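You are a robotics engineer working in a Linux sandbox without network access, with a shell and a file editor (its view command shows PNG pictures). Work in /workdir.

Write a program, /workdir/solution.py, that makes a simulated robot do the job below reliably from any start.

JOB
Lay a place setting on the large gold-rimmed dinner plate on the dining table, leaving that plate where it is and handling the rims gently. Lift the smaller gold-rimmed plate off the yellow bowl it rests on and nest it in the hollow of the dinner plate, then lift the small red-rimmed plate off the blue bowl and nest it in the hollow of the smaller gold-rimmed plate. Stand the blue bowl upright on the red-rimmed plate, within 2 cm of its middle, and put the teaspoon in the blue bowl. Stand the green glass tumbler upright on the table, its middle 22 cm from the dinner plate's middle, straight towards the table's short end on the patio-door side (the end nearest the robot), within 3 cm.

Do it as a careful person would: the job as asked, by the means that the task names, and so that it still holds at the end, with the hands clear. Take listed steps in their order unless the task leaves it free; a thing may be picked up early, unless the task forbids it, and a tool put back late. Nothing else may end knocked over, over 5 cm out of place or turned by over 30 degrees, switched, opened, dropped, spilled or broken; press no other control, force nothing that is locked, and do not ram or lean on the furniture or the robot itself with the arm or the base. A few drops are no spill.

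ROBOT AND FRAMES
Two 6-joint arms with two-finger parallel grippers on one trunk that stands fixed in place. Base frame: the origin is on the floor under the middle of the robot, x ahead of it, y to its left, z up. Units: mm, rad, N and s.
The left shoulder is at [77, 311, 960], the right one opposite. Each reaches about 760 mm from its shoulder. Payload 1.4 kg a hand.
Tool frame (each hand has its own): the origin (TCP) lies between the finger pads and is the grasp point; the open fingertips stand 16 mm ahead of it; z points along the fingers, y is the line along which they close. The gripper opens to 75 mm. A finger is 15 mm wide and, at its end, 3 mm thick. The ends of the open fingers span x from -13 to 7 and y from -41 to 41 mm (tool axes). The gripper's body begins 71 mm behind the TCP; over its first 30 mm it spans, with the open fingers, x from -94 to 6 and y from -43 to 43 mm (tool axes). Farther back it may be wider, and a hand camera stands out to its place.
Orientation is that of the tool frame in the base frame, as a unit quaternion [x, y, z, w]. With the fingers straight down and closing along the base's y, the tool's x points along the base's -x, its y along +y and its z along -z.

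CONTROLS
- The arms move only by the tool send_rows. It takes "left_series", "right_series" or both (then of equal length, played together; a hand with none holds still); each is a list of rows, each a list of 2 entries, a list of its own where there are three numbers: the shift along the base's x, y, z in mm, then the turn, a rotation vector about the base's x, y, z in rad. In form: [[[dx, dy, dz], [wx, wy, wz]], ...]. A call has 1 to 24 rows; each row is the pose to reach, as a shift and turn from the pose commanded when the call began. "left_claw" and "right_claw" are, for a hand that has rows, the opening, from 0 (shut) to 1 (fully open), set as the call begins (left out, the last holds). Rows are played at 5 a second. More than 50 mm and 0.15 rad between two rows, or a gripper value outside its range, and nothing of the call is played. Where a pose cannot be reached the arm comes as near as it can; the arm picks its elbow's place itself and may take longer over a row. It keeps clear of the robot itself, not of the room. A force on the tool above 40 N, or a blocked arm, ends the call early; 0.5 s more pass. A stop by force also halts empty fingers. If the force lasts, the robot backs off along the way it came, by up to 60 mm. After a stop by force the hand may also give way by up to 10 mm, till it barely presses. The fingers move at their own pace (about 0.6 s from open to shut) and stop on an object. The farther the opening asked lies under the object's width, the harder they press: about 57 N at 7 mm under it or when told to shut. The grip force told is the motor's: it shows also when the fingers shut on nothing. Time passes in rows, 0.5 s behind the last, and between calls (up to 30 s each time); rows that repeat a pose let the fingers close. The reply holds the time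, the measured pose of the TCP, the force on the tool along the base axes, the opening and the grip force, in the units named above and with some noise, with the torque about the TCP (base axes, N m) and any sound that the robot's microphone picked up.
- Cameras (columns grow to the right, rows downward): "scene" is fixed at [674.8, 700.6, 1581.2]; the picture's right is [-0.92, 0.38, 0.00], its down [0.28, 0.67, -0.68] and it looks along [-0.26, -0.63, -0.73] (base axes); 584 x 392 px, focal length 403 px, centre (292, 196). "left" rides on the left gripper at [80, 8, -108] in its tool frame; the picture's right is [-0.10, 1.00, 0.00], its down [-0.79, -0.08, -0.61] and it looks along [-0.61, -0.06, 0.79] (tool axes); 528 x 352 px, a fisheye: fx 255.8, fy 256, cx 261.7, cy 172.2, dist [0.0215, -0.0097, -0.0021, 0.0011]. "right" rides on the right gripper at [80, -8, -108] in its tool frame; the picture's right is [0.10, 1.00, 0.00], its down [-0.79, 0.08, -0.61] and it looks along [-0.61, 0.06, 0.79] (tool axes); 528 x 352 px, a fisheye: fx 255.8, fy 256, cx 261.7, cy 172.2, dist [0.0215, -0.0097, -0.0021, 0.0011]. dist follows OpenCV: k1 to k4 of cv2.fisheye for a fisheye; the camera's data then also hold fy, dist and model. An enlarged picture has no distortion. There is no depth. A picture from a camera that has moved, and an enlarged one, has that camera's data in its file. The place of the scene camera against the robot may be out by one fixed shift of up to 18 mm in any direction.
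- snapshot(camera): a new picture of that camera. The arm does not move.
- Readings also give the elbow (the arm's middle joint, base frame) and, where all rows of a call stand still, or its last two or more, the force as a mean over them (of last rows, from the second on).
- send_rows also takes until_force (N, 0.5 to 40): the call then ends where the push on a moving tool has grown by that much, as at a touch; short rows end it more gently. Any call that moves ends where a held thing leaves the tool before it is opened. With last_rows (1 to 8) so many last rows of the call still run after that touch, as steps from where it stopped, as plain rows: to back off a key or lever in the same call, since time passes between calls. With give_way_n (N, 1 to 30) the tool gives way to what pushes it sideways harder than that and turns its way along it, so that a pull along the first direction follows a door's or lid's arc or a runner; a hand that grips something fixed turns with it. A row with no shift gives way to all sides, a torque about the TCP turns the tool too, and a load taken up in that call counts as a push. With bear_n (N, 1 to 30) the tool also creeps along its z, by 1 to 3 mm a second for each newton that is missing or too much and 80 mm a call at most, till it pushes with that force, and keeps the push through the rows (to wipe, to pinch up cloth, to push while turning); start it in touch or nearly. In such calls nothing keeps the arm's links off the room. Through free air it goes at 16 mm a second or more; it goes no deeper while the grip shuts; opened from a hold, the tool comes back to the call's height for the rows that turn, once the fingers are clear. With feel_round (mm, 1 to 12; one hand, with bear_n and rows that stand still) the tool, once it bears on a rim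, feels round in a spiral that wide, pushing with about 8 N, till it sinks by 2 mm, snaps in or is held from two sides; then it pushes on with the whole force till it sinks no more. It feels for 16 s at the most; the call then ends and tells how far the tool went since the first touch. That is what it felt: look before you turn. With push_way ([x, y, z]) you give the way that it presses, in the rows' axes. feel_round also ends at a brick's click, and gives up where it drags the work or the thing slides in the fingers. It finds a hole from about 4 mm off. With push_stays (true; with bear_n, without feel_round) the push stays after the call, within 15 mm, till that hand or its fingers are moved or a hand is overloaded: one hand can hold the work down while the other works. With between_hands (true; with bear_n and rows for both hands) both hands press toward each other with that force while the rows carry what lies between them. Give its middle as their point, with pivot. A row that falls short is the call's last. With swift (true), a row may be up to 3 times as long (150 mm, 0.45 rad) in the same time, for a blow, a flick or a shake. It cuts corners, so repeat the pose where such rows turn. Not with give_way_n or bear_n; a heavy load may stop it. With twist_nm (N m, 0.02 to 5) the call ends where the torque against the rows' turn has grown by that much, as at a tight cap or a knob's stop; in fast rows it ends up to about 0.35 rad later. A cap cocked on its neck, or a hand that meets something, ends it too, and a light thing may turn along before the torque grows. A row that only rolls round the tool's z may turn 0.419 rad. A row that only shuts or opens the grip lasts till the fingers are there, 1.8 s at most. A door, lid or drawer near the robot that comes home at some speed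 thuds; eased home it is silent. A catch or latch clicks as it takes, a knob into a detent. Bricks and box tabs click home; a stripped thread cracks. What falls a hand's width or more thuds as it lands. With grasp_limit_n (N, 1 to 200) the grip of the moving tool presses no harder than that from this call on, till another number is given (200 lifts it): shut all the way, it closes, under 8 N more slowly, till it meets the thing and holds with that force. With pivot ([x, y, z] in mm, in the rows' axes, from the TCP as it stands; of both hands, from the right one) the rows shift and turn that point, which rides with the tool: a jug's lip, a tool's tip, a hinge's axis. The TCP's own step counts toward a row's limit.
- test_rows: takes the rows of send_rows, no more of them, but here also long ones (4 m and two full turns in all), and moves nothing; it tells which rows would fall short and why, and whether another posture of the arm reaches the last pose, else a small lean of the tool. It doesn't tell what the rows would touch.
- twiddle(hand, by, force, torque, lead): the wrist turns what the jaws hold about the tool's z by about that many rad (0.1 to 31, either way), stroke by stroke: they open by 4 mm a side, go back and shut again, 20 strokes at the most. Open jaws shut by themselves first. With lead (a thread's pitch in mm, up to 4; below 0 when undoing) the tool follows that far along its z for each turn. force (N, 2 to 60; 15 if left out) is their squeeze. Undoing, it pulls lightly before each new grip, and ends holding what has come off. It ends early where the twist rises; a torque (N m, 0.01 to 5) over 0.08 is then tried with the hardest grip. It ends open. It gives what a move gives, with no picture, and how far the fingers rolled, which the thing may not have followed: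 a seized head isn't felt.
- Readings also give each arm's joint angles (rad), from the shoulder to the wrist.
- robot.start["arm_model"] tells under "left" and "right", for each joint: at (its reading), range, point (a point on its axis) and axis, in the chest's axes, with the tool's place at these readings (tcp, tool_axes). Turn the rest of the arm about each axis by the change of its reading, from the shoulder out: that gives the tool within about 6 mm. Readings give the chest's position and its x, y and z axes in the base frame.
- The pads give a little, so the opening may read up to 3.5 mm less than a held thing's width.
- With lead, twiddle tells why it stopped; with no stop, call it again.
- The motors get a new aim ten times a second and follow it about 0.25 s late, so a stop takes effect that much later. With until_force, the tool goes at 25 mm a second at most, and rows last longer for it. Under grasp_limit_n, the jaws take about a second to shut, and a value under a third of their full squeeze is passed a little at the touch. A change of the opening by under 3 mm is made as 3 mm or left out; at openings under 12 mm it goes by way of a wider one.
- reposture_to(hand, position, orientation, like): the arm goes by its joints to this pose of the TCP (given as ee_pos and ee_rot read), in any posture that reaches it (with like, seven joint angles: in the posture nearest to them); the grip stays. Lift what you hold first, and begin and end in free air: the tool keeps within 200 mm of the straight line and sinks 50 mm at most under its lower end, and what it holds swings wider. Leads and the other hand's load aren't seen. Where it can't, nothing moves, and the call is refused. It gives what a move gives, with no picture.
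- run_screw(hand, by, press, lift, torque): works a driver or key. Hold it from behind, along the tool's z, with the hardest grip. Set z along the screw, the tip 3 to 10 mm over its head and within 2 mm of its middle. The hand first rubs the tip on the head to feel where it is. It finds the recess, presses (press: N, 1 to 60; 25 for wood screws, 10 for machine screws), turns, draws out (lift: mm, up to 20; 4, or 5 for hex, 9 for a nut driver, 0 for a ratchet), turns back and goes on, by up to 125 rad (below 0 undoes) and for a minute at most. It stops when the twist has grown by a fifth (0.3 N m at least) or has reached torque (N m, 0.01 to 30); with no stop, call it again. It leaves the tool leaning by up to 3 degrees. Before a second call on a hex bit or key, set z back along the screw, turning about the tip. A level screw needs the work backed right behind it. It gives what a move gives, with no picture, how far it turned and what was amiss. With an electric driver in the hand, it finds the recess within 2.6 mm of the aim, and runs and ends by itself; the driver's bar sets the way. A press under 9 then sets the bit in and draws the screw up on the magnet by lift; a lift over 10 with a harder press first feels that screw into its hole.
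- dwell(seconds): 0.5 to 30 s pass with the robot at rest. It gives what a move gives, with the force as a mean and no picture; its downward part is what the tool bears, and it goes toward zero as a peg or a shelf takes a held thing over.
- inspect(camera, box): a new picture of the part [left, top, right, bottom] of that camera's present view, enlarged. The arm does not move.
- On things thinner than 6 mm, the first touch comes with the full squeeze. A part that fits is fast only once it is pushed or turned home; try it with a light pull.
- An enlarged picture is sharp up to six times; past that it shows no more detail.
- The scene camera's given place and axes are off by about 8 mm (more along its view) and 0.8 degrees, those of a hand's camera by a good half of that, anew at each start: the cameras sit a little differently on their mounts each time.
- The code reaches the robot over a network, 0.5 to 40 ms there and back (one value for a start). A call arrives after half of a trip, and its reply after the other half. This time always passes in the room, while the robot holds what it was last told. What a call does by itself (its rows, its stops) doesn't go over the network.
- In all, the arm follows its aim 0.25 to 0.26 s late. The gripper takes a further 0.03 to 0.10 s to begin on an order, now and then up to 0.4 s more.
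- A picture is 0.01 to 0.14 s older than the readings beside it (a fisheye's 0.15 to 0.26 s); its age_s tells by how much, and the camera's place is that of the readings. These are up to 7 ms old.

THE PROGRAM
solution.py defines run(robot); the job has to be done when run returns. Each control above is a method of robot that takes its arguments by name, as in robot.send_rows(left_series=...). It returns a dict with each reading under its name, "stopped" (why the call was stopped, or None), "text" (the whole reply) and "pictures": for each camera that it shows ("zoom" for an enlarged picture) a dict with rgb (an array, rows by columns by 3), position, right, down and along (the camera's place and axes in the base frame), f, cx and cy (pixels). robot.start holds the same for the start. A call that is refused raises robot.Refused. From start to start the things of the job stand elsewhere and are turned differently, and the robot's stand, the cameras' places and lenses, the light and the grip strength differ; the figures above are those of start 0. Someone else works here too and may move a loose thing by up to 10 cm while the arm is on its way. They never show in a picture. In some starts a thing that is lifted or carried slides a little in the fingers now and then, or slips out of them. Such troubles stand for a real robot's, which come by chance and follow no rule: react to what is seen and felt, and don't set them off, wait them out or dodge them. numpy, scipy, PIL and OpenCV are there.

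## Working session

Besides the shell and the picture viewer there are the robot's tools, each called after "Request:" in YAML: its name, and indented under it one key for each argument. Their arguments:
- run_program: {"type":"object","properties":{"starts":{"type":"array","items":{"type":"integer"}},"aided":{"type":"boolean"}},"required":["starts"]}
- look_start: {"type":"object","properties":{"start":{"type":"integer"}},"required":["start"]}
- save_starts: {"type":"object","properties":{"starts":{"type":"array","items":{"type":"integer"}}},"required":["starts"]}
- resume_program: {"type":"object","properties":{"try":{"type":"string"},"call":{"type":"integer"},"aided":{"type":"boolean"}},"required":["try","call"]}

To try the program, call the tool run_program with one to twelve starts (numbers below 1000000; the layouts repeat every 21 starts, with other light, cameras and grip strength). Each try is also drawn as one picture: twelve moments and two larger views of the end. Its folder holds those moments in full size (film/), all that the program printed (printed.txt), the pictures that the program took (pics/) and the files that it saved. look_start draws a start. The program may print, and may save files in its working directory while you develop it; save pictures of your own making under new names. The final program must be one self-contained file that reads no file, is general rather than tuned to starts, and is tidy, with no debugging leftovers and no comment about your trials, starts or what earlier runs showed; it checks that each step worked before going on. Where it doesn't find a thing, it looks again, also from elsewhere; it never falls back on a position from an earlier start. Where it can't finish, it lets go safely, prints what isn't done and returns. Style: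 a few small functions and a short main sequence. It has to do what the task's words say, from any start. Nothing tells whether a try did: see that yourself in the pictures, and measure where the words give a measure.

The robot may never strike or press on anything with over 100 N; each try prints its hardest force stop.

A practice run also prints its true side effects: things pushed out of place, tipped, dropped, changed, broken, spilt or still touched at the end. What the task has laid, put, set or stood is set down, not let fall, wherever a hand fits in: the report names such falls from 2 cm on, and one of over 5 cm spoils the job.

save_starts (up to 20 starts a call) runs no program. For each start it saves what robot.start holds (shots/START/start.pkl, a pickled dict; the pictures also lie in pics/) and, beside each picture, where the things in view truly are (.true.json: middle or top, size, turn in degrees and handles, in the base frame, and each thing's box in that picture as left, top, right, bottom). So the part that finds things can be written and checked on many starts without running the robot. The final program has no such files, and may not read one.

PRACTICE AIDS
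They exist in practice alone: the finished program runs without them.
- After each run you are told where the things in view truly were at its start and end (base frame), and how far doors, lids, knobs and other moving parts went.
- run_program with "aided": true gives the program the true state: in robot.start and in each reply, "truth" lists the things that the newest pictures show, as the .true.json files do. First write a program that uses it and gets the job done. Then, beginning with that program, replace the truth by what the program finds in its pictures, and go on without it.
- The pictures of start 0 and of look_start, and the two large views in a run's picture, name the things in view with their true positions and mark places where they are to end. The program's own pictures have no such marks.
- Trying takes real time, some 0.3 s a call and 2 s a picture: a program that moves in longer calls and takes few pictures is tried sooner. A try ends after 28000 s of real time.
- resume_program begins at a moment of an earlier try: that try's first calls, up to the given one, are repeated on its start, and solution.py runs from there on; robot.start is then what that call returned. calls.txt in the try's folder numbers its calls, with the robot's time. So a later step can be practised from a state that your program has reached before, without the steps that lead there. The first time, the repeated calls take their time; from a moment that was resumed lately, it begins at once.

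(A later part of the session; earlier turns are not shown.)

View /workdir/dev/ov0.png

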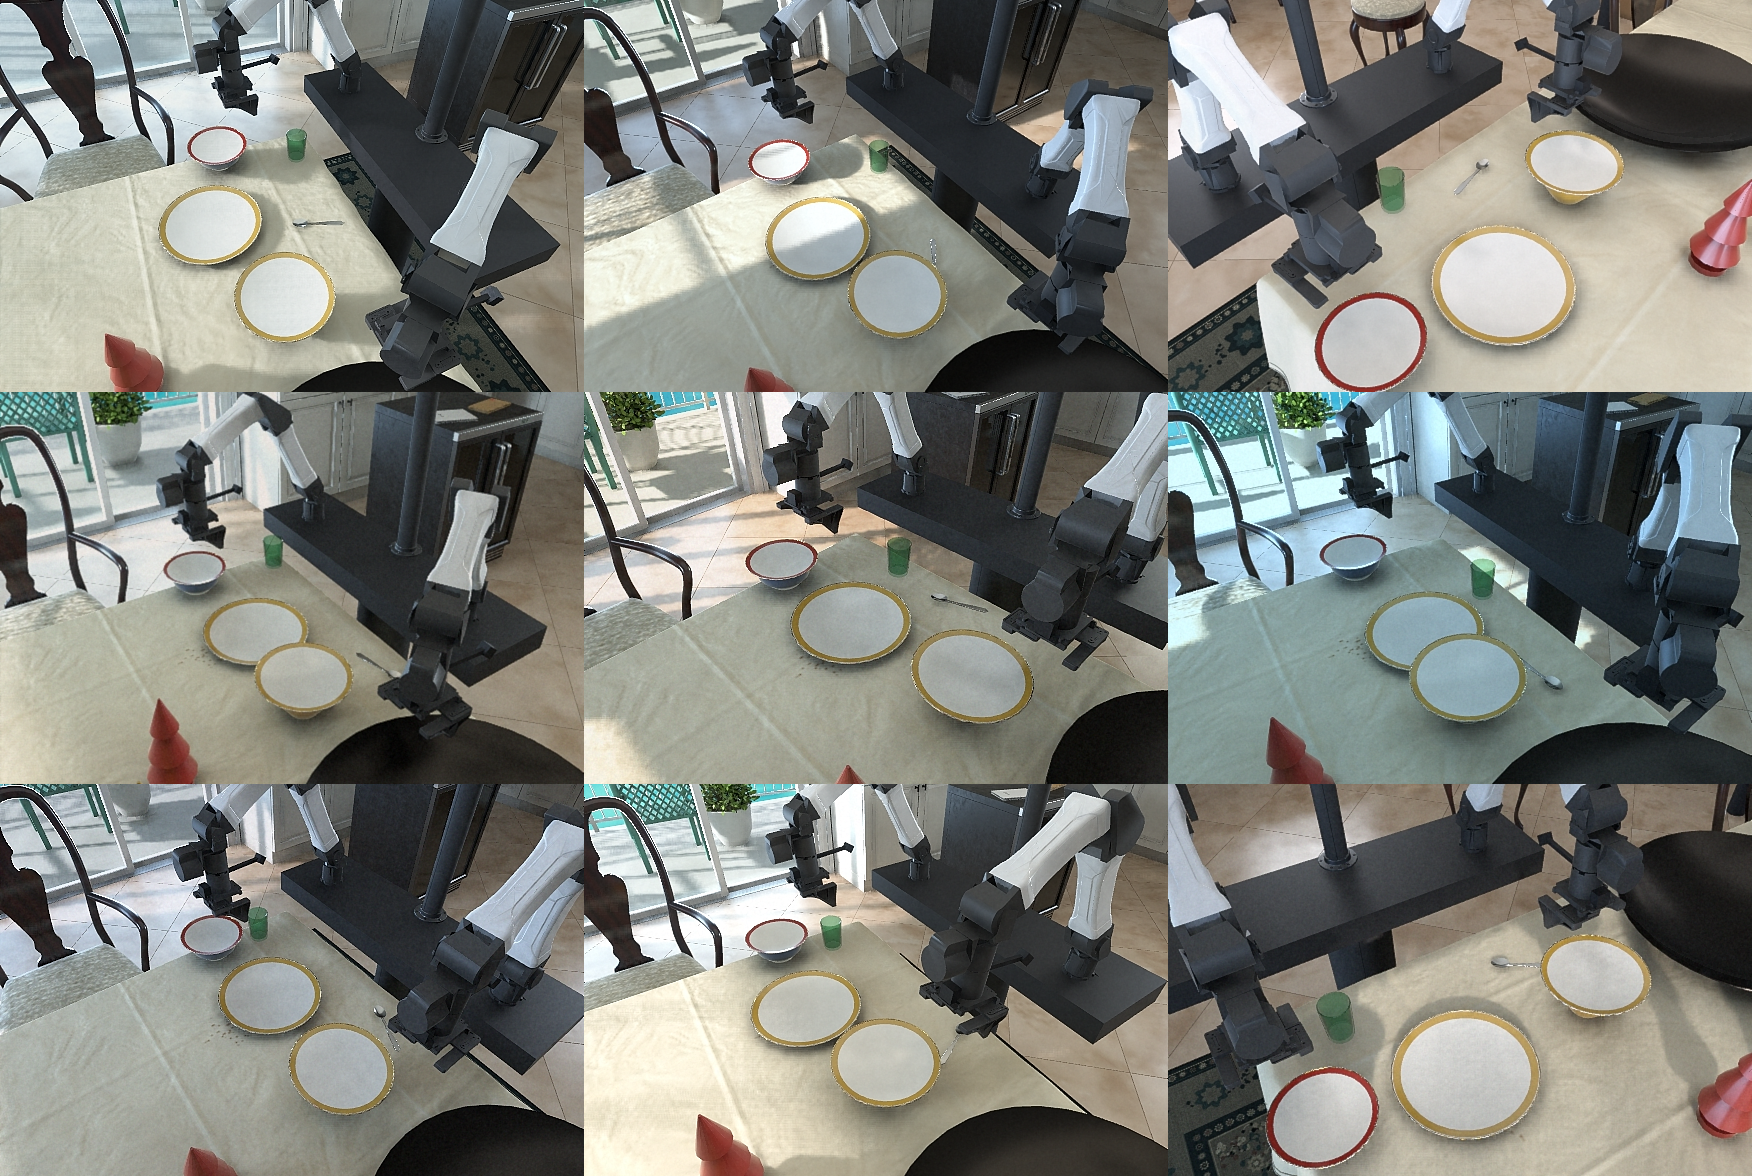

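View /workdir/dev/ov1.png

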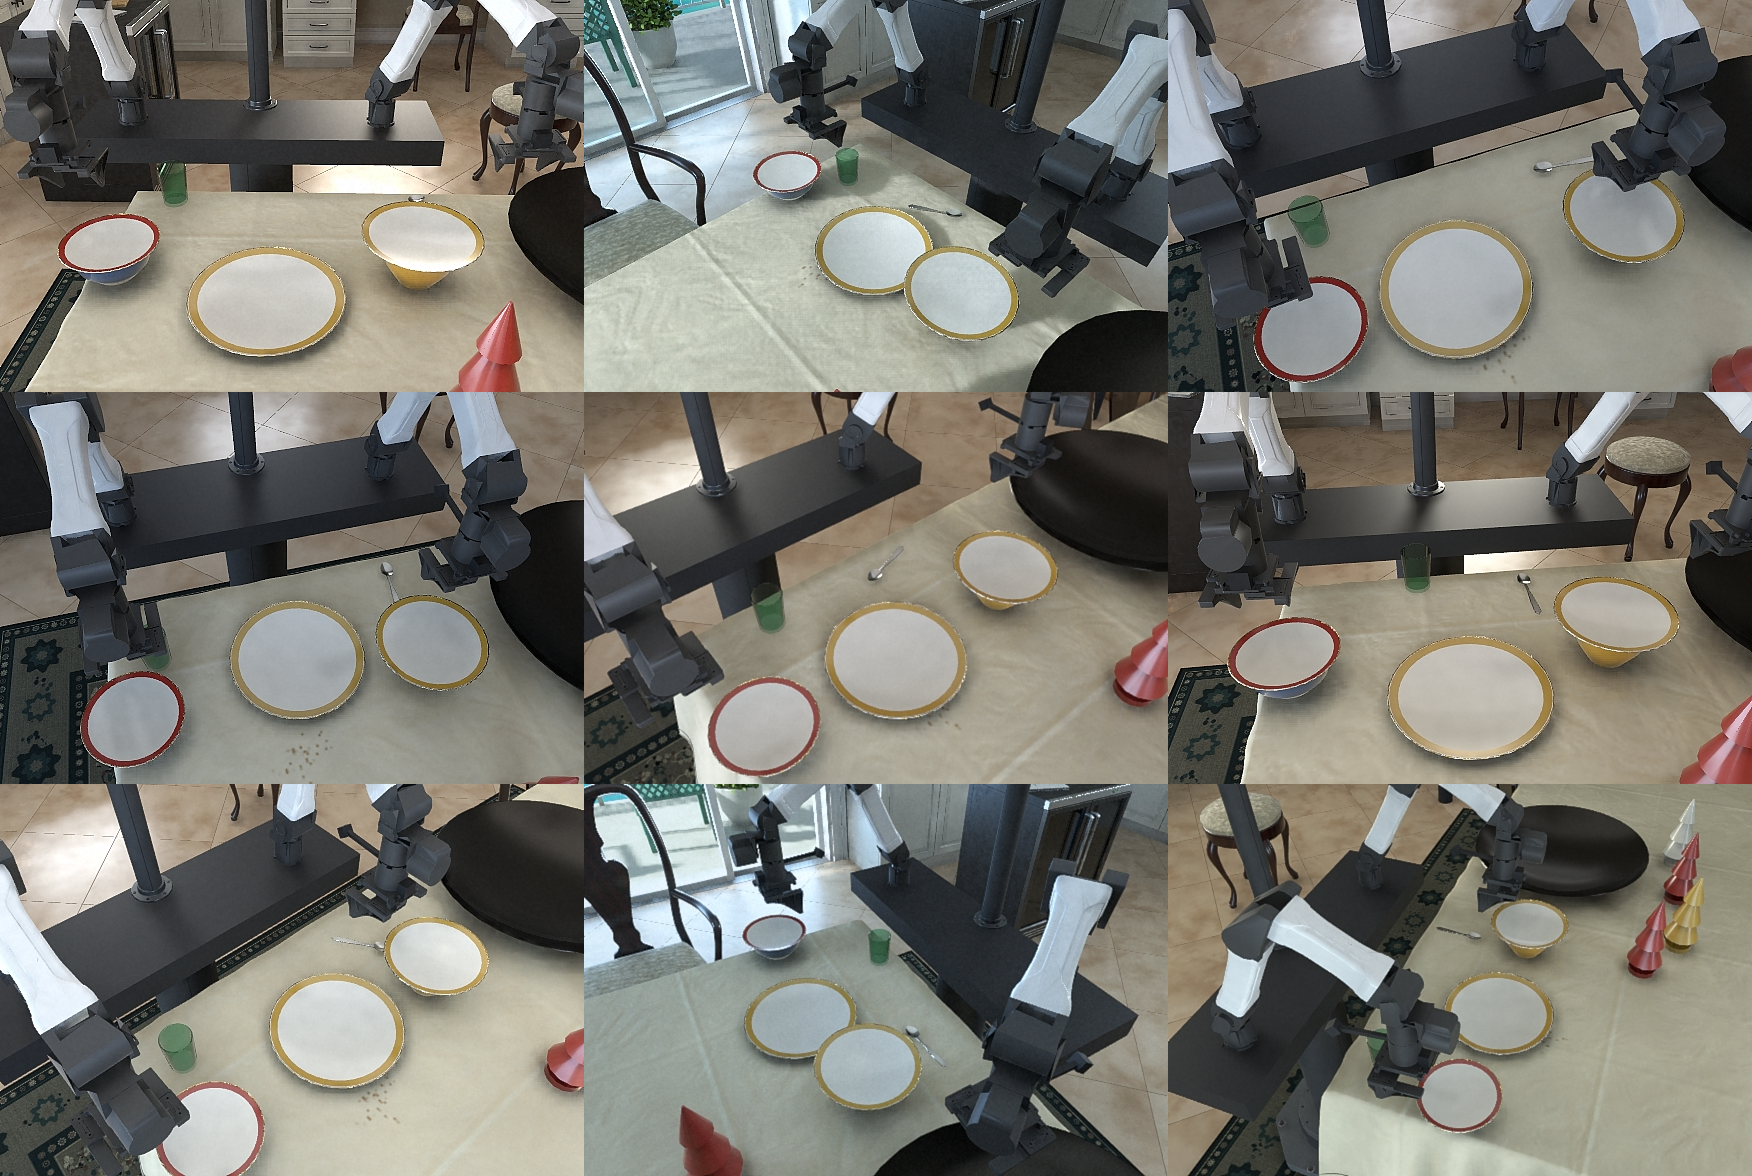

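```bash
cd /workdir; cat > dev/kin.py <<'E'
import numpy as np, pickle
from scipy.spatial.transform import Rotation as Rot
def rotm(v):
    v=np.asarray(v,float); a=np.linalg.norm(v)
    if a<1e-12: return np.eye(3)
    x,y,z=v/a; K=np.array([[0,-z,y],[z,0,-x],[-y,x,0]])
    return np.eye(3)+np.sin(a)*K+(1-np.cos(a))*K@K
class Kin:
    def __init__(s,start,side):
        m=start['arm_model'][side]; use=[0,1,3,4,5,6]
        s.chest=np.array(start['chest position'])
        s.at=np.array(m['at'])[use]; s.lim=np.array(m['range'])[use]
        s.pt=np.array(m['point'])[use]+s.chest; ax=np.array(m['axis'])[use]; s.ax=ax/np.linalg.norm(ax,axis=1)[:,None]
        s.p0=np.array(m['tcp'])+s.chest; s.R0=Rot.from_matrix(np.array(m['tool_axes']).T).as_matrix()
    def fk(s,q):
        R=np.eye(3); t=np.zeros(3); P=[];A=[]
        for p,a,d in zip(s.pt,s.ax,q-s.at):
            P.append(R@p+t);A.append(R@a)
            r=rotm(a*d); t=t+R@(p-r@p); R=R@r
        return R@s.p0+t,R@s.R0,np.array(P),np.array(A)
    def ik(s,p,R,q=None):
        q=s.at.copy() if q is None else q.copy()
        for i in range(60):
            pp,RR,P,A=s.fk(q)
            e=np.r_[(p-pp)/200,Rot.from_matrix(R@RR.T).as_rotvec()]
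            if np.linalg.norm(e)<1e-3: return q
            J=np.vstack([np.cross(A,pp-P).T/200,A.T])
            d=J.T@np.linalg.solve(J@J.T+1e-3*np.eye(6),e)
            q=np.clip(q+d*min(1,0.4/np.abs(d).max()),s.lim[:,0],s.lim[:,1])
        return None
    def margin(s,q): return np.minimum(q-s.lim[:,0],s.lim[:,1]-q).min()
def side_R(az,pitch,roll):
    z=np.array([np.cos(az)*np.cos(pitch),np.sin(az)*np.cos(pitch),-np.sin(pitch)])
    x=roll*np.array([-np.sin(az),np.cos(az),0])
    return np.column_stack([x,np.cross(z,x),z])
if __name__=='__main__':
    np.set_printoptions(precision=2,suppress=True,linewidth=200)
    s=pickle.load(open('shots/0/start.pkl','rb'))
    for side,cs in (('left',[((480,220,862),90),((480,320,862),90),((580,270,862),90),((443,100,790),90),((450,-75,790),90),((614,-80,790),90)]),
                    ('right',[((480,-210,838),75),((480,-310,838),75),((580,-260,838),75),((443,100,797),75),((450,-75,797),75),((614,65,797),75)])):
        k=Kin(s,side)
        for c,r in cs:
            for roll in (1,-1):
                out=''
                for az in range(-135,136,15):
                    a=np.radians(az); R=side_R(a,np.radians(28),roll)
                    p=np.array(c)-r*np.array([np.cos(a),np.sin(a),0])
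                    q=k.ik(p,R,np.array([0,.3,2.0,0,1.57,0]))
                    out+='   . ' if q is None else '%4d '%np.degrees(k.margin(q))
                print(side[0],'%-18s'%str(c),'%2d'%roll,out)
    print(' '*23,''.join('%4d '%a for a in range(-135,136,15)))
E
python3 dev/kin.py
```

```text
l (480, 220, 862)     1    .    .    .    .    .    .    .    6    4   12   27   29   25    9    .    .    .    .    . 
l (480, 220, 862)    -1    .    .    .    .   26   26   33   20    8    4    3    .    .    .    .    .    .    .    . 
l (480, 320, 862)     1    .    .    .    .    .    .    .    .    3    3   12   28   28   26    6    .    .    .    . 
l (480, 320, 862)    -1    .    .    .    .    .   26   26   33   17    5    2    0    .    .    .    .    .    .    . 
l (580, 270, 862)     1    .    .    .    .    .    .    .    6   21   28   39   38   29   22    .    .    .    .    . 
l (580, 270, 862)    -1    .    .    .    .    .   26   32   44   33   26   15    .    .    .    .    .    .    .    . 
l (443, 100, 790)     1    .    .    .    .    .    .    .    .   12   30   28   26   13    .    .    .    .    .    . 
l (443, 100, 790)    -1    .    .    .   26   27   34   20    .    .    1    .    .    .    .    .    .    .    .    . 
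l (450, -75, 790)     1    .    .    .    .    1   17   21   32   43   31   26    .    .    .    .    .    .    .    . 
l (450, -75, 790)    -1    .    .   26   30   41   34   22   20    4    .    .    .    .    .    .    .    .    .    . 
l (614, -80, 790)     1    .    .    .    .    .   10   22   33   45   43    .    .    .    .    .    .    .    .    . 
l (614, -80, 790)    -1    .    .    .    .   37   50   38   27   16    1    .    .    .    .    .    .    .    .    . 
r (480, -210, 838)    1    .    .    .    .    .    .    .    .    4    7   11   21   35   27   26    .    .    .    . 
r (480, -210, 838)   -1    .    .    .    .    .   14   26   30   30   16    8    8    .    .    .    .    .    .    . 
r (480, -310, 838)    1    .    .    .    .    .    .    .    1    5    8   18   33   27   26    4    .    .    .    . 
r (480, -310, 838)   -1    .    .    .    .   11   26   28   30   15    7    6    .    .    .    .    .    .    .    . 
r (580, -260, 838)    1    .    .    .    .    .    .    .    .   15   28   36   47   34   27    .    .    .    .    . 
r (580, -260, 838)   -1    .    .    .    .    .   26   29   39   43   32   23    9    .    .    .    .    .    .    . 
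r (443, 100, 797)     1    .    .    .    .    .    .    .    .    .    .    3   18   27   37   45   33   26    .    . 
r (443, 100, 797)    -1    .    .    .    .    .    .    .    .   26   31   43   39   28   20    6    .    .    .    . 
r (450, -75, 797)     1    .    .    .    .    .    .    .    .    .    1    6    7   22   38   29   26    6    .    . 
r (450, -75, 797)    -1    .    .    .    .    .    .    7   26   29   38   22    7    6    1    .    .    .    .    . 
r (614, 65, 797)      1    .    .    .    .    .    .    .    .    .    3   17   28   39   51   37    .    .    .    . 
r (614, 65, 797)     -1    .    .    .    .    .    .    .    .    .   44   44   33   22   10    .    .    .    .    . 
                        -135 -120 -105  -90  -75  -60  -45  -30  -15    0   15   30   45   60   75   90  105  120  135 
```

```bash
cd /workdir; sed '/^if __name__/,$d' dev/kin.py > solution.py; cat >> solution.py <<'E'
LOG=[]
class Arm:
    def __init__(s,robot,side):
        s.robot=robot;s.side=side;s.read(robot.start);s.cp,s.cR=s.p.copy(),s.R.copy()
    def read(s,r):
        s.p=np.array(r[s.side+'_ee_pos']);s.R=Rot.from_quat(r[s.side+'_ee_rot']).as_matrix()
    def go(s,p,R,**kw):
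        p=np.array(p,float)
        d=p-s.cp; w=Rot.from_matrix(R@s.cR.T).as_rotvec()
        n=int(max(np.linalg.norm(d)/35,np.linalg.norm(w)/.13))+1
        rows=[[list(d*k/n),list(w*k/n)] for k in range(1,n+1)]
        r=s.robot.send_rows(**{s.side+'_series':rows},**kw); LOG.append(r)
        s.cp,s.cR=p,R; s.read(r)
        print(s.side,'go',p.round(),'err',(s.p-p).round(1),np.degrees(Rot.from_matrix(s.R@R.T).as_rotvec()).round(1),r['stopped'],r[s.side+'_wrist_force'],list(r['pictures']),r['clock'])
        return r
def run(robot):
    L=Arm(robot,'left');Rr=Arm(robot,'right')
    def shot(c,box=None):
        r=robot.snapshot(camera=c) if box is None else robot.inspect(camera=c,box=[int(b) for b in box]); LOG.append(r); return r
    def zoom(c,p,half):
        cam=robot.start['pictures']['scene'] if c=='scene' else shot(c)['pictures'][c]
        v=np.array([cam['right'],cam['down'],cam['along']])@(np.array(p)-cam['position'])
        if c=='scene': u=v[:2]/v[2]*cam['f']
        else: u=v[:2]/np.linalg.norm(v[:2])*np.arctan2(np.linalg.norm(v[:2]),v[2])*cam['f']
        u=u+[cam['cx'],cam['cy']]
        h,w=cam['rgb'].shape[:2]
        return shot(c,[max(0,u[0]-half*1.5),max(0,u[1]-half),min(w,u[0]+half*1.5),min(h,u[1]+half)])
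    r=L.go(L.cp+[0,0,100],L.cR); print(r['text']); print(r.keys())
    Rr.go(Rr.cp+[0,0,100],Rr.cR)
    r=zoom('scene',[345,115,773],35); print(r['text']); print({k:(v if k!='rgb' else v.shape) for k,v in r['pictures']['zoom'].items()})
    zoom('scene',[286,-63,813],35)
    zoom('scene',[530,220,850],50)
    Rr.go([380,-330,1000],side_R(0,.9,1)@rotm([0,0,np.pi/2]))
    r=shot('right'); print(r['text'])
    L.go([400,200,1000],side_R(-.4,.9,1)@rotm([0,0,np.pi/2]))
    shot('left')
    L.go([430,100,980],side_R(-.8,.5,-1))
    zoom('scene',L.p-60*L.R[:,2],60)
    L.go([480,0,900],side_R(-1.5,.5,-1))
    zoom('scene',L.p-60*L.R[:,2],60)
    L.go([480,0,900],side_R(-1.5,.5,-1),left_claw=0)
    zoom('scene',L.p-60*L.R[:,2],60)
    shot('left')
    L.go([450,0,900],side_R(-.8,1.57,1)@rotm([0,0,np.pi/2]))
    zoom('scene',L.p-60*L.R[:,2],60)
    L.go([450,0,900],side_R(-.8,1.57,-1),left_claw=1)
    zoom('scene',L.p-60*L.R[:,2],60)
    L.go([400,100,1000],side_R(-.5,.9,1)@rotm([0,0,np.pi/2]))
    r=zoom('left',[345,115,773],60); print(r['text']); print({k:(v if k!='rgb' else v.shape) for k,v in r['pictures']['zoom'].items()})
    L.go([400,300,1050],side_R(0,.9,1)@rotm([0,0,np.pi/2]))
    Rr.go([450,-150,980],side_R(1.0,.3,1))
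    Rr.go([520,50,870],side_R(1.0,.05,1))
    zoom('right',[530,220,850],100)
    zoom('scene',Rr.p-60*Rr.R[:,2],60)
    Rr.go([520,50,970],side_R(1.0,.05,1))
    pickle.dump(LOG,open('log.pkl','wb'))
E
```

```text
(no output)
```

Request:
run_program:
  starts: [2]
  aided: true

```text
start 2: the program crashed; ended at 2 s after 6 calls; force stops 0; side effects: none; picture: runs/003_start2/film.png
truly, at the start (base frame, mm): gold rimmed dessert plate middle [530.0, 220.0, 859.0], turned -180.0 degrees; gold rimmed dinner plate middle [582.0, -58.0, 781.0], turned 180.0 degrees; holiday side plate middle [530.0, -309.0, 834.0], turned -180.0 degrees; blue cereal bowl middle [530.0, -310.0, 802.0], turned -180.0 degrees; green juice tumbler middle [286.0, -63.0, 813.0], turned 25.0 degrees; teaspoon middle [345.0, 115.0, 773.0], turned 100.0 degrees; yellow latte bowl middle [530.0, 220.0, 810.0], turned -180.0 degrees; pewter centerpiece dish middle [520.0, 650.0, 810.0], turned -180.0 degrees; red ceramic tree middle [830.0, 250.0, 880.0], turned -180.0 degrees
truly, at the end (base frame, mm): gold rimmed dessert plate middle [530.0, 220.0, 859.0], turned -180.0 degrees; gold rimmed dinner plate middle [582.0, -58.0, 781.0], turned 180.0 degrees; holiday side plate middle [530.0, -309.0, 834.0], turned -180.0 degrees; blue cereal bowl middle [530.0, -310.0, 802.0], turned -180.0 degrees; green juice tumbler middle [286.0, -63.0, 813.0], turned 25.0 degrees; teaspoon middle [345.0, 115.0, 773.0], turned 100.0 degrees; yellow latte bowl middle [530.0, 220.0, 810.0], turned -180.0 degrees; pewter centerpiece dish middle [520.0, 650.0, 810.0], turned -180.0 degrees
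left go [396. 300. 986.] err [-2.6 -0.1 -6.7] [0.  0.9 0. ] None [-2.1, 0.2, -2.3] [] 1.1
clock: 1.1
left_ee_pos: [393.2, 299.6, 978.9]
left_ee_rot: [0.005, 1.0, 0.003, -0.01]
left_wrist_force: [-2.1, 0.2, -2.3]
left_wrist_torque: [-0.02, -0.08, 0.02]
left_gripper_width: 74.9
left_grip_force: 0.0
left_joint angles: [0.005, 0.433, 0.0, 1.304, 1.426, 1.576, -0.005]
left_elbow: [191.1, 299.0, 1200.1]
right_ee_pos: [397.5, -303.2, 884.6]
right_ee_rot: [0.0, 1.0, -0.004, 0.001]
right_wrist_force: [0.5, 0.6, -0.2]
right_wrist_torque: [-0.02, 0.0, 0.05]
right_gripper_width: 74.9
right_grip_force: 0.0
right_joint angles: [-0.005, 0.468, 0.0, 1.628, 1.044, 1.578, -0.005]
right_elbow: [198.9, -301.1, 1196.0]
left joints allow a turn about the tool's z of: [2.094, -2.094]
chest position: [0.1, -0.0, 960.0]
chest axes: [[1.0, 0.0, 0.0], [0.0, 1.0, 0.0], [0.0, 0.0, 1.0]]
dict_keys(['stopped', 'text', 'clock', 'left_ee_pos', 'left_ee_rot', 'left_wrist_force', 'left_wrist_torque', 'left_gripper_width', 'left_grip_force', 'left_joint angles', 'left_elbow', 'right_ee_pos', 'right_ee_rot', 'right_wrist_force', 'right_wrist_torque', 'right_gripper_width', 'right_grip_force', 'right_joint angles', 'right_elbow', "left joints allow a turn about the tool's z of", 'chest position', 'chest axes', 'truth', 'pictures'])
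right go [ 398. -303.  985.] err [-3.1 -0.8 -7.4] [ 0.   0.9 -0.1] None [-5.1, 0.6, -3.3] [] 2.4
5.56 times; it has an f, cx and cy of its own
{'position': array([ 888.2, -476.9, 1529.5]), 'right': array([0.7284, 0.6852, 0.    ]), 'down': array([ 0.4794, -0.5097, -0.7144]), 'along': array([-0.4895,  0.5204, -0.6997]), 'f': 2727.2, 'cx': 272.5, 'cy': 251.6, 'age_s': 0.107, 'rgb': (392, 584, 3)}
Traceback (most recent call last):
  File "solution.py", line 68, in run
    Rr.go([380,-330,1000],side_R(0,.9,1)@rotm([0,0,np.pi/2]))
    ~~~~~^^^^^^^^^^^^^^^^^^^^^^^^^^^^^^^^^^^^^^^^^^^^^^^^^^^^
  File "solution.py", line 47, in go
    r=s.robot.send_rows(**{s.side+'_series':rows},**kw); LOG.append(r)
Refused: the rows must be a list of 1 to 24 entries
```

```bash
cd /workdir; sed -i 's/rotm(\[0,0,np.pi\/2\])/rotm([0,0,-np.pi\/2])/g; s/,\.9,1)/,1.45,1)/g' solution.py
```

```text
(no output)
```

Request:
run_program:
  starts: [2]
  aided: true

```text
start 2: the program ran to its end; ended at 26 s after 30 calls; force stops 0; side effects: none; picture: runs/004_start2/film.png
truly, at the start (base frame, mm): gold rimmed dessert plate middle [530.0, 220.0, 859.0], turned -180.0 degrees; gold rimmed dinner plate middle [582.0, -58.0, 781.0], turned 180.0 degrees; holiday side plate middle [530.0, -309.0, 834.0], turned -180.0 degrees; blue cereal bowl middle [530.0, -310.0, 802.0], turned -180.0 degrees; green juice tumbler middle [286.0, -63.0, 813.0], turned 25.0 degrees; teaspoon middle [345.0, 115.0, 773.0], turned 100.0 degrees; yellow latte bowl middle [530.0, 220.0, 810.0], turned -180.0 degrees; pewter centerpiece dish middle [520.0, 650.0, 810.0], turned -180.0 degrees; red ceramic tree middle [830.0, 250.0, 880.0], turned -180.0 degrees
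truly, at the end (base frame, mm): gold rimmed dessert plate middle [530.0, 220.0, 859.0], turned -180.0 degrees; gold rimmed dinner plate middle [582.0, -58.0, 781.0], turned 180.0 degrees; holiday side plate middle [530.0, -309.0, 834.0], turned -180.0 degrees; blue cereal bowl middle [530.0, -310.0, 802.0], turned -180.0 degrees; green juice tumbler middle [286.0, -63.0, 813.0], turned 25.0 degrees; teaspoon middle [345.0, 115.0, 773.0], turned 100.0 degrees; yellow latte bowl middle [530.0, 220.0, 810.0], turned -180.0 degrees; red ceramic tree middle [830.0, 250.0, 880.0], turned -180.0 degrees; pewter centerpiece dish middle [520.0, 650.0, 810.0], turned -180.0 degrees
 1.578, -0.005]
right_elbow: [198.9, -301.1, 1196.0]
left joints allow a turn about the tool's z of: [2.094, -2.094]
chest position: [0.1, -0.0, 960.0]
chest axes: [[1.0, 0.0, 0.0], [0.0, 1.0, 0.0], [0.0, 0.0, 1.0]]
dict_keys(['stopped', 'text', 'clock', 'left_ee_pos', 'left_ee_rot', 'left_wrist_force', 'left_wrist_torque', 'left_gripper_width', 'left_grip_force', 'left_joint angles', 'left_elbow', 'right_ee_pos', 'right_ee_rot', 'right_wrist_force', 'right_wrist_torque', 'right_gripper_width', 'right_grip_force', 'right_joint angles', 'right_elbow', "left joints allow a turn about the tool's z of", 'chest position', 'chest axes', 'truth', 'pictures'])
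right go [ 398. -303.  985.] err [-3.1 -0.8 -7.4] [ 0.   0.9 -0.1] None [-5.1, 0.6, -3.3] [] 2.4
5.56 times; it has an f, cx and cy of its own
{'position': array([ 888.2, -476.9, 1529.5]), 'right': array([0.7284, 0.6852, 0.    ]), 'down': array([ 0.4794, -0.5097, -0.7144]), 'along': array([-0.4895,  0.5204, -0.6997]), 'f': 2727.2, 'cx': 272.5, 'cy': 251.6, 'age_s': 0.107, 'rgb': (392, 584, 3)}
right go [ 380. -330. 1000.] err [-0.8  0.6 -1.2] [-0.4  0.6  0.1] None [0.9, 1.3, 0.9] [] 3.4
taken
left go [ 400.  200. 1000.] err [-1.9  1.3 -1.7] [0.5 0.9 0.5] None [-1.9, 0.1, -1.9] [] 4.7
left go [430. 100. 980.] err [ 1.4  2.2 -1.7] [ 0.3  0.4 -0.4] None [4.7, -0.4, -0.6] [] 7.6
left go [480.   0. 900.] err [3.7 1.4 3.2] [ 0.1 -0.2  0.6] None [-7.7, 2.4, 0.8] [] 9.3
left go [480.   0. 900.] err [2.5 0.4 2.1] [0.1 0.  0.5] None [-5.7, 2.2, 0.7] [] 10.4
left go [450.   0. 900.] err [ 7.1  2.8 -7.5] [-23.   10.9  19.1] None [1.6, -0.4, -1.6] [] 12.5
left go [450.   0. 900.] err [13.1  0.7 -5.5] [ -9.1 -23.6  17.9] None [-0.5, 0.6, -1.7] [] 15.7
left go [ 400.  100. 1000.] err [12.6 -0.3  3. ] [-27.3   1.7  15.2] None [-2.2, -0.2, -1.0] [] 18.3
2.06 times; it has an f, cx and cy of its own
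{'position': array([ 322.3,  169.4, 1073.4]), 'right': array([ 0.3288,  0.8502, -0.4113]), 'down': array([0.6449, 0.116 , 0.7554]), 'along': array([ 0.6899, -0.5136, -0.5102]), 'f': 527.7, 'cx': 23.3, 'cy': 689.9, 'age_s': 0.206, 'rgb': (528, 528, 3)}
left go [ 400.  300. 1050.] err [10.4  0.8 -4.4] [-25.  -10.3  15.5] None [2.7, -0.8, 0.4] [] 20.1
right go [ 450. -150.  980.] err [ 3.7 -4.3  5.5] [-0.5 -1.2 -0.4] None [-2.5, -1.0, 2.0] [] 22.8
right go [520.  50. 870.] err [-1.3 -2.7 -0.1] [-0.5 -0.  -0. ] None [-4.6, -2.7, 3.5] [] 24.7
right go [520.  50. 970.] err [ 2.5 -1.3 -4.5] [-0.5 -0.2  0.2] None [2.0, 0.9, -2.3] [] 25.8
```

```bash
cd /workdir; ls runs/004_start2 runs/004_start2/pics | head -70 | tr '\n' ' '; cut -c1-150 runs/004_start2/calls.txt | head -5; python3 -c "
import pickle,cv2,numpy as np
L=pickle.load(open('runs/004_start2/log.pkl','rb'))
ims=[]
for i,r in enumerate(L):
    if i in (16,): print(r['text'])
    if i==6: print(r.keys())
    for k,v in r['pictures'].items():
        im=np.zeros((528,584,3),np.uint8); a=v['rgb']; im[:a.shape[0],:a.shape[1]]=a[:,:,::-1]; cv2.putText(im,str(i),(5,25),0,.8,(0,0,255),2); ims.append(im[:400])
print(len(ims))
while len(ims)%3: ims.append(ims[0]*0)
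cv2.imwrite('dev/a.png',np.vstack([np.hstack(ims[j:j+3]) for j in range(0,9,3)]))
cv2.imwrite('dev/b.png',np.vstack([np.hstack(ims[j:j+3]) for j in range(9,len(ims),3)]))
"
```

```text
runs/004_start2: calls.txt film film.png log.pkl pics printed.txt solution.py  runs/004_start2/pics: 000_left.json 000_left.png 000_right.json 000_right.png 000_scene.json 000_scene.png 003_zoom.json 003_zoom.png 004_zoom.json 004_zoom.png 005_zoom.json 005_zoom.png 007_right.json 007_right.png 009_left.json 009_left.png 012_zoom.json 012_zoom.png 014_zoom.json 014_zoom.png 016_zoom.json 016_zoom.png 017_left.json 017_left.png 019_zoom.json 019_zoom.png 022_zoom.json 022_zoom.png 024_left.json 024_left.png 025_zoom.json 025_zoom.png 030_right.json 030_right.png 031_zoom.json 031_zoom.png 032_zoom.json 032_zoom.png 1 1.1 s send_rows
2 2.4 s send_rows
3 2.4 s inspect
4 2.4 s inspect
5 2.5 s inspect
dict_keys(['stopped', 'text', 'taken', 'truth', 'pictures'])
clock: 12.5
left_ee_pos: [457.1, 2.8, 892.5]
left_ee_rot: [0.223, 0.95, -0.219, -0.009]
left_wrist_force: [1.6, -0.4, -1.6]
left_wrist_torque: [0.01, 0.13, 0.02]
left_gripper_width: 0.0
left_grip_force: 39.0
left_joint angles: [0.497, 1.227, 0.0, 0.3, 1.51, 1.141, 0.059]
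left_elbow: [296.0, 172.0, 1049.0]
left hand out of reach, approached as far as the arm can: row 7 (row 7: joint 4 at its end (1 is at the shoulder); short by 1.0 mm and 0.052 rad)
right_ee_pos: [378.9, -329.7, 998.7]
right_ee_rot: [-0.001, 0.999, -0.003, 0.054]
right_wrist_force: [3.1, -0.5, 1.2]
right_wrist_torque: [-0.02, 0.04, -0.04]
right_gripper_width: 74.9
right_grip_force: 0.1
right_joint angles: [-0.082, 0.257, 0.0, 1.449, 1.328, 1.569, -0.084]
right_elbow: [147.0, -307.1, 1215.0]
left joints allow a turn about the tool's z of: [2.094, -0.175]
chest position: [0.1, -0.0, 960.0]
chest axes: [[1.0, 0.0, 0.0], [0.0, 1.0, 0.0], [0.0, 0.0, 1.0]]
16
```

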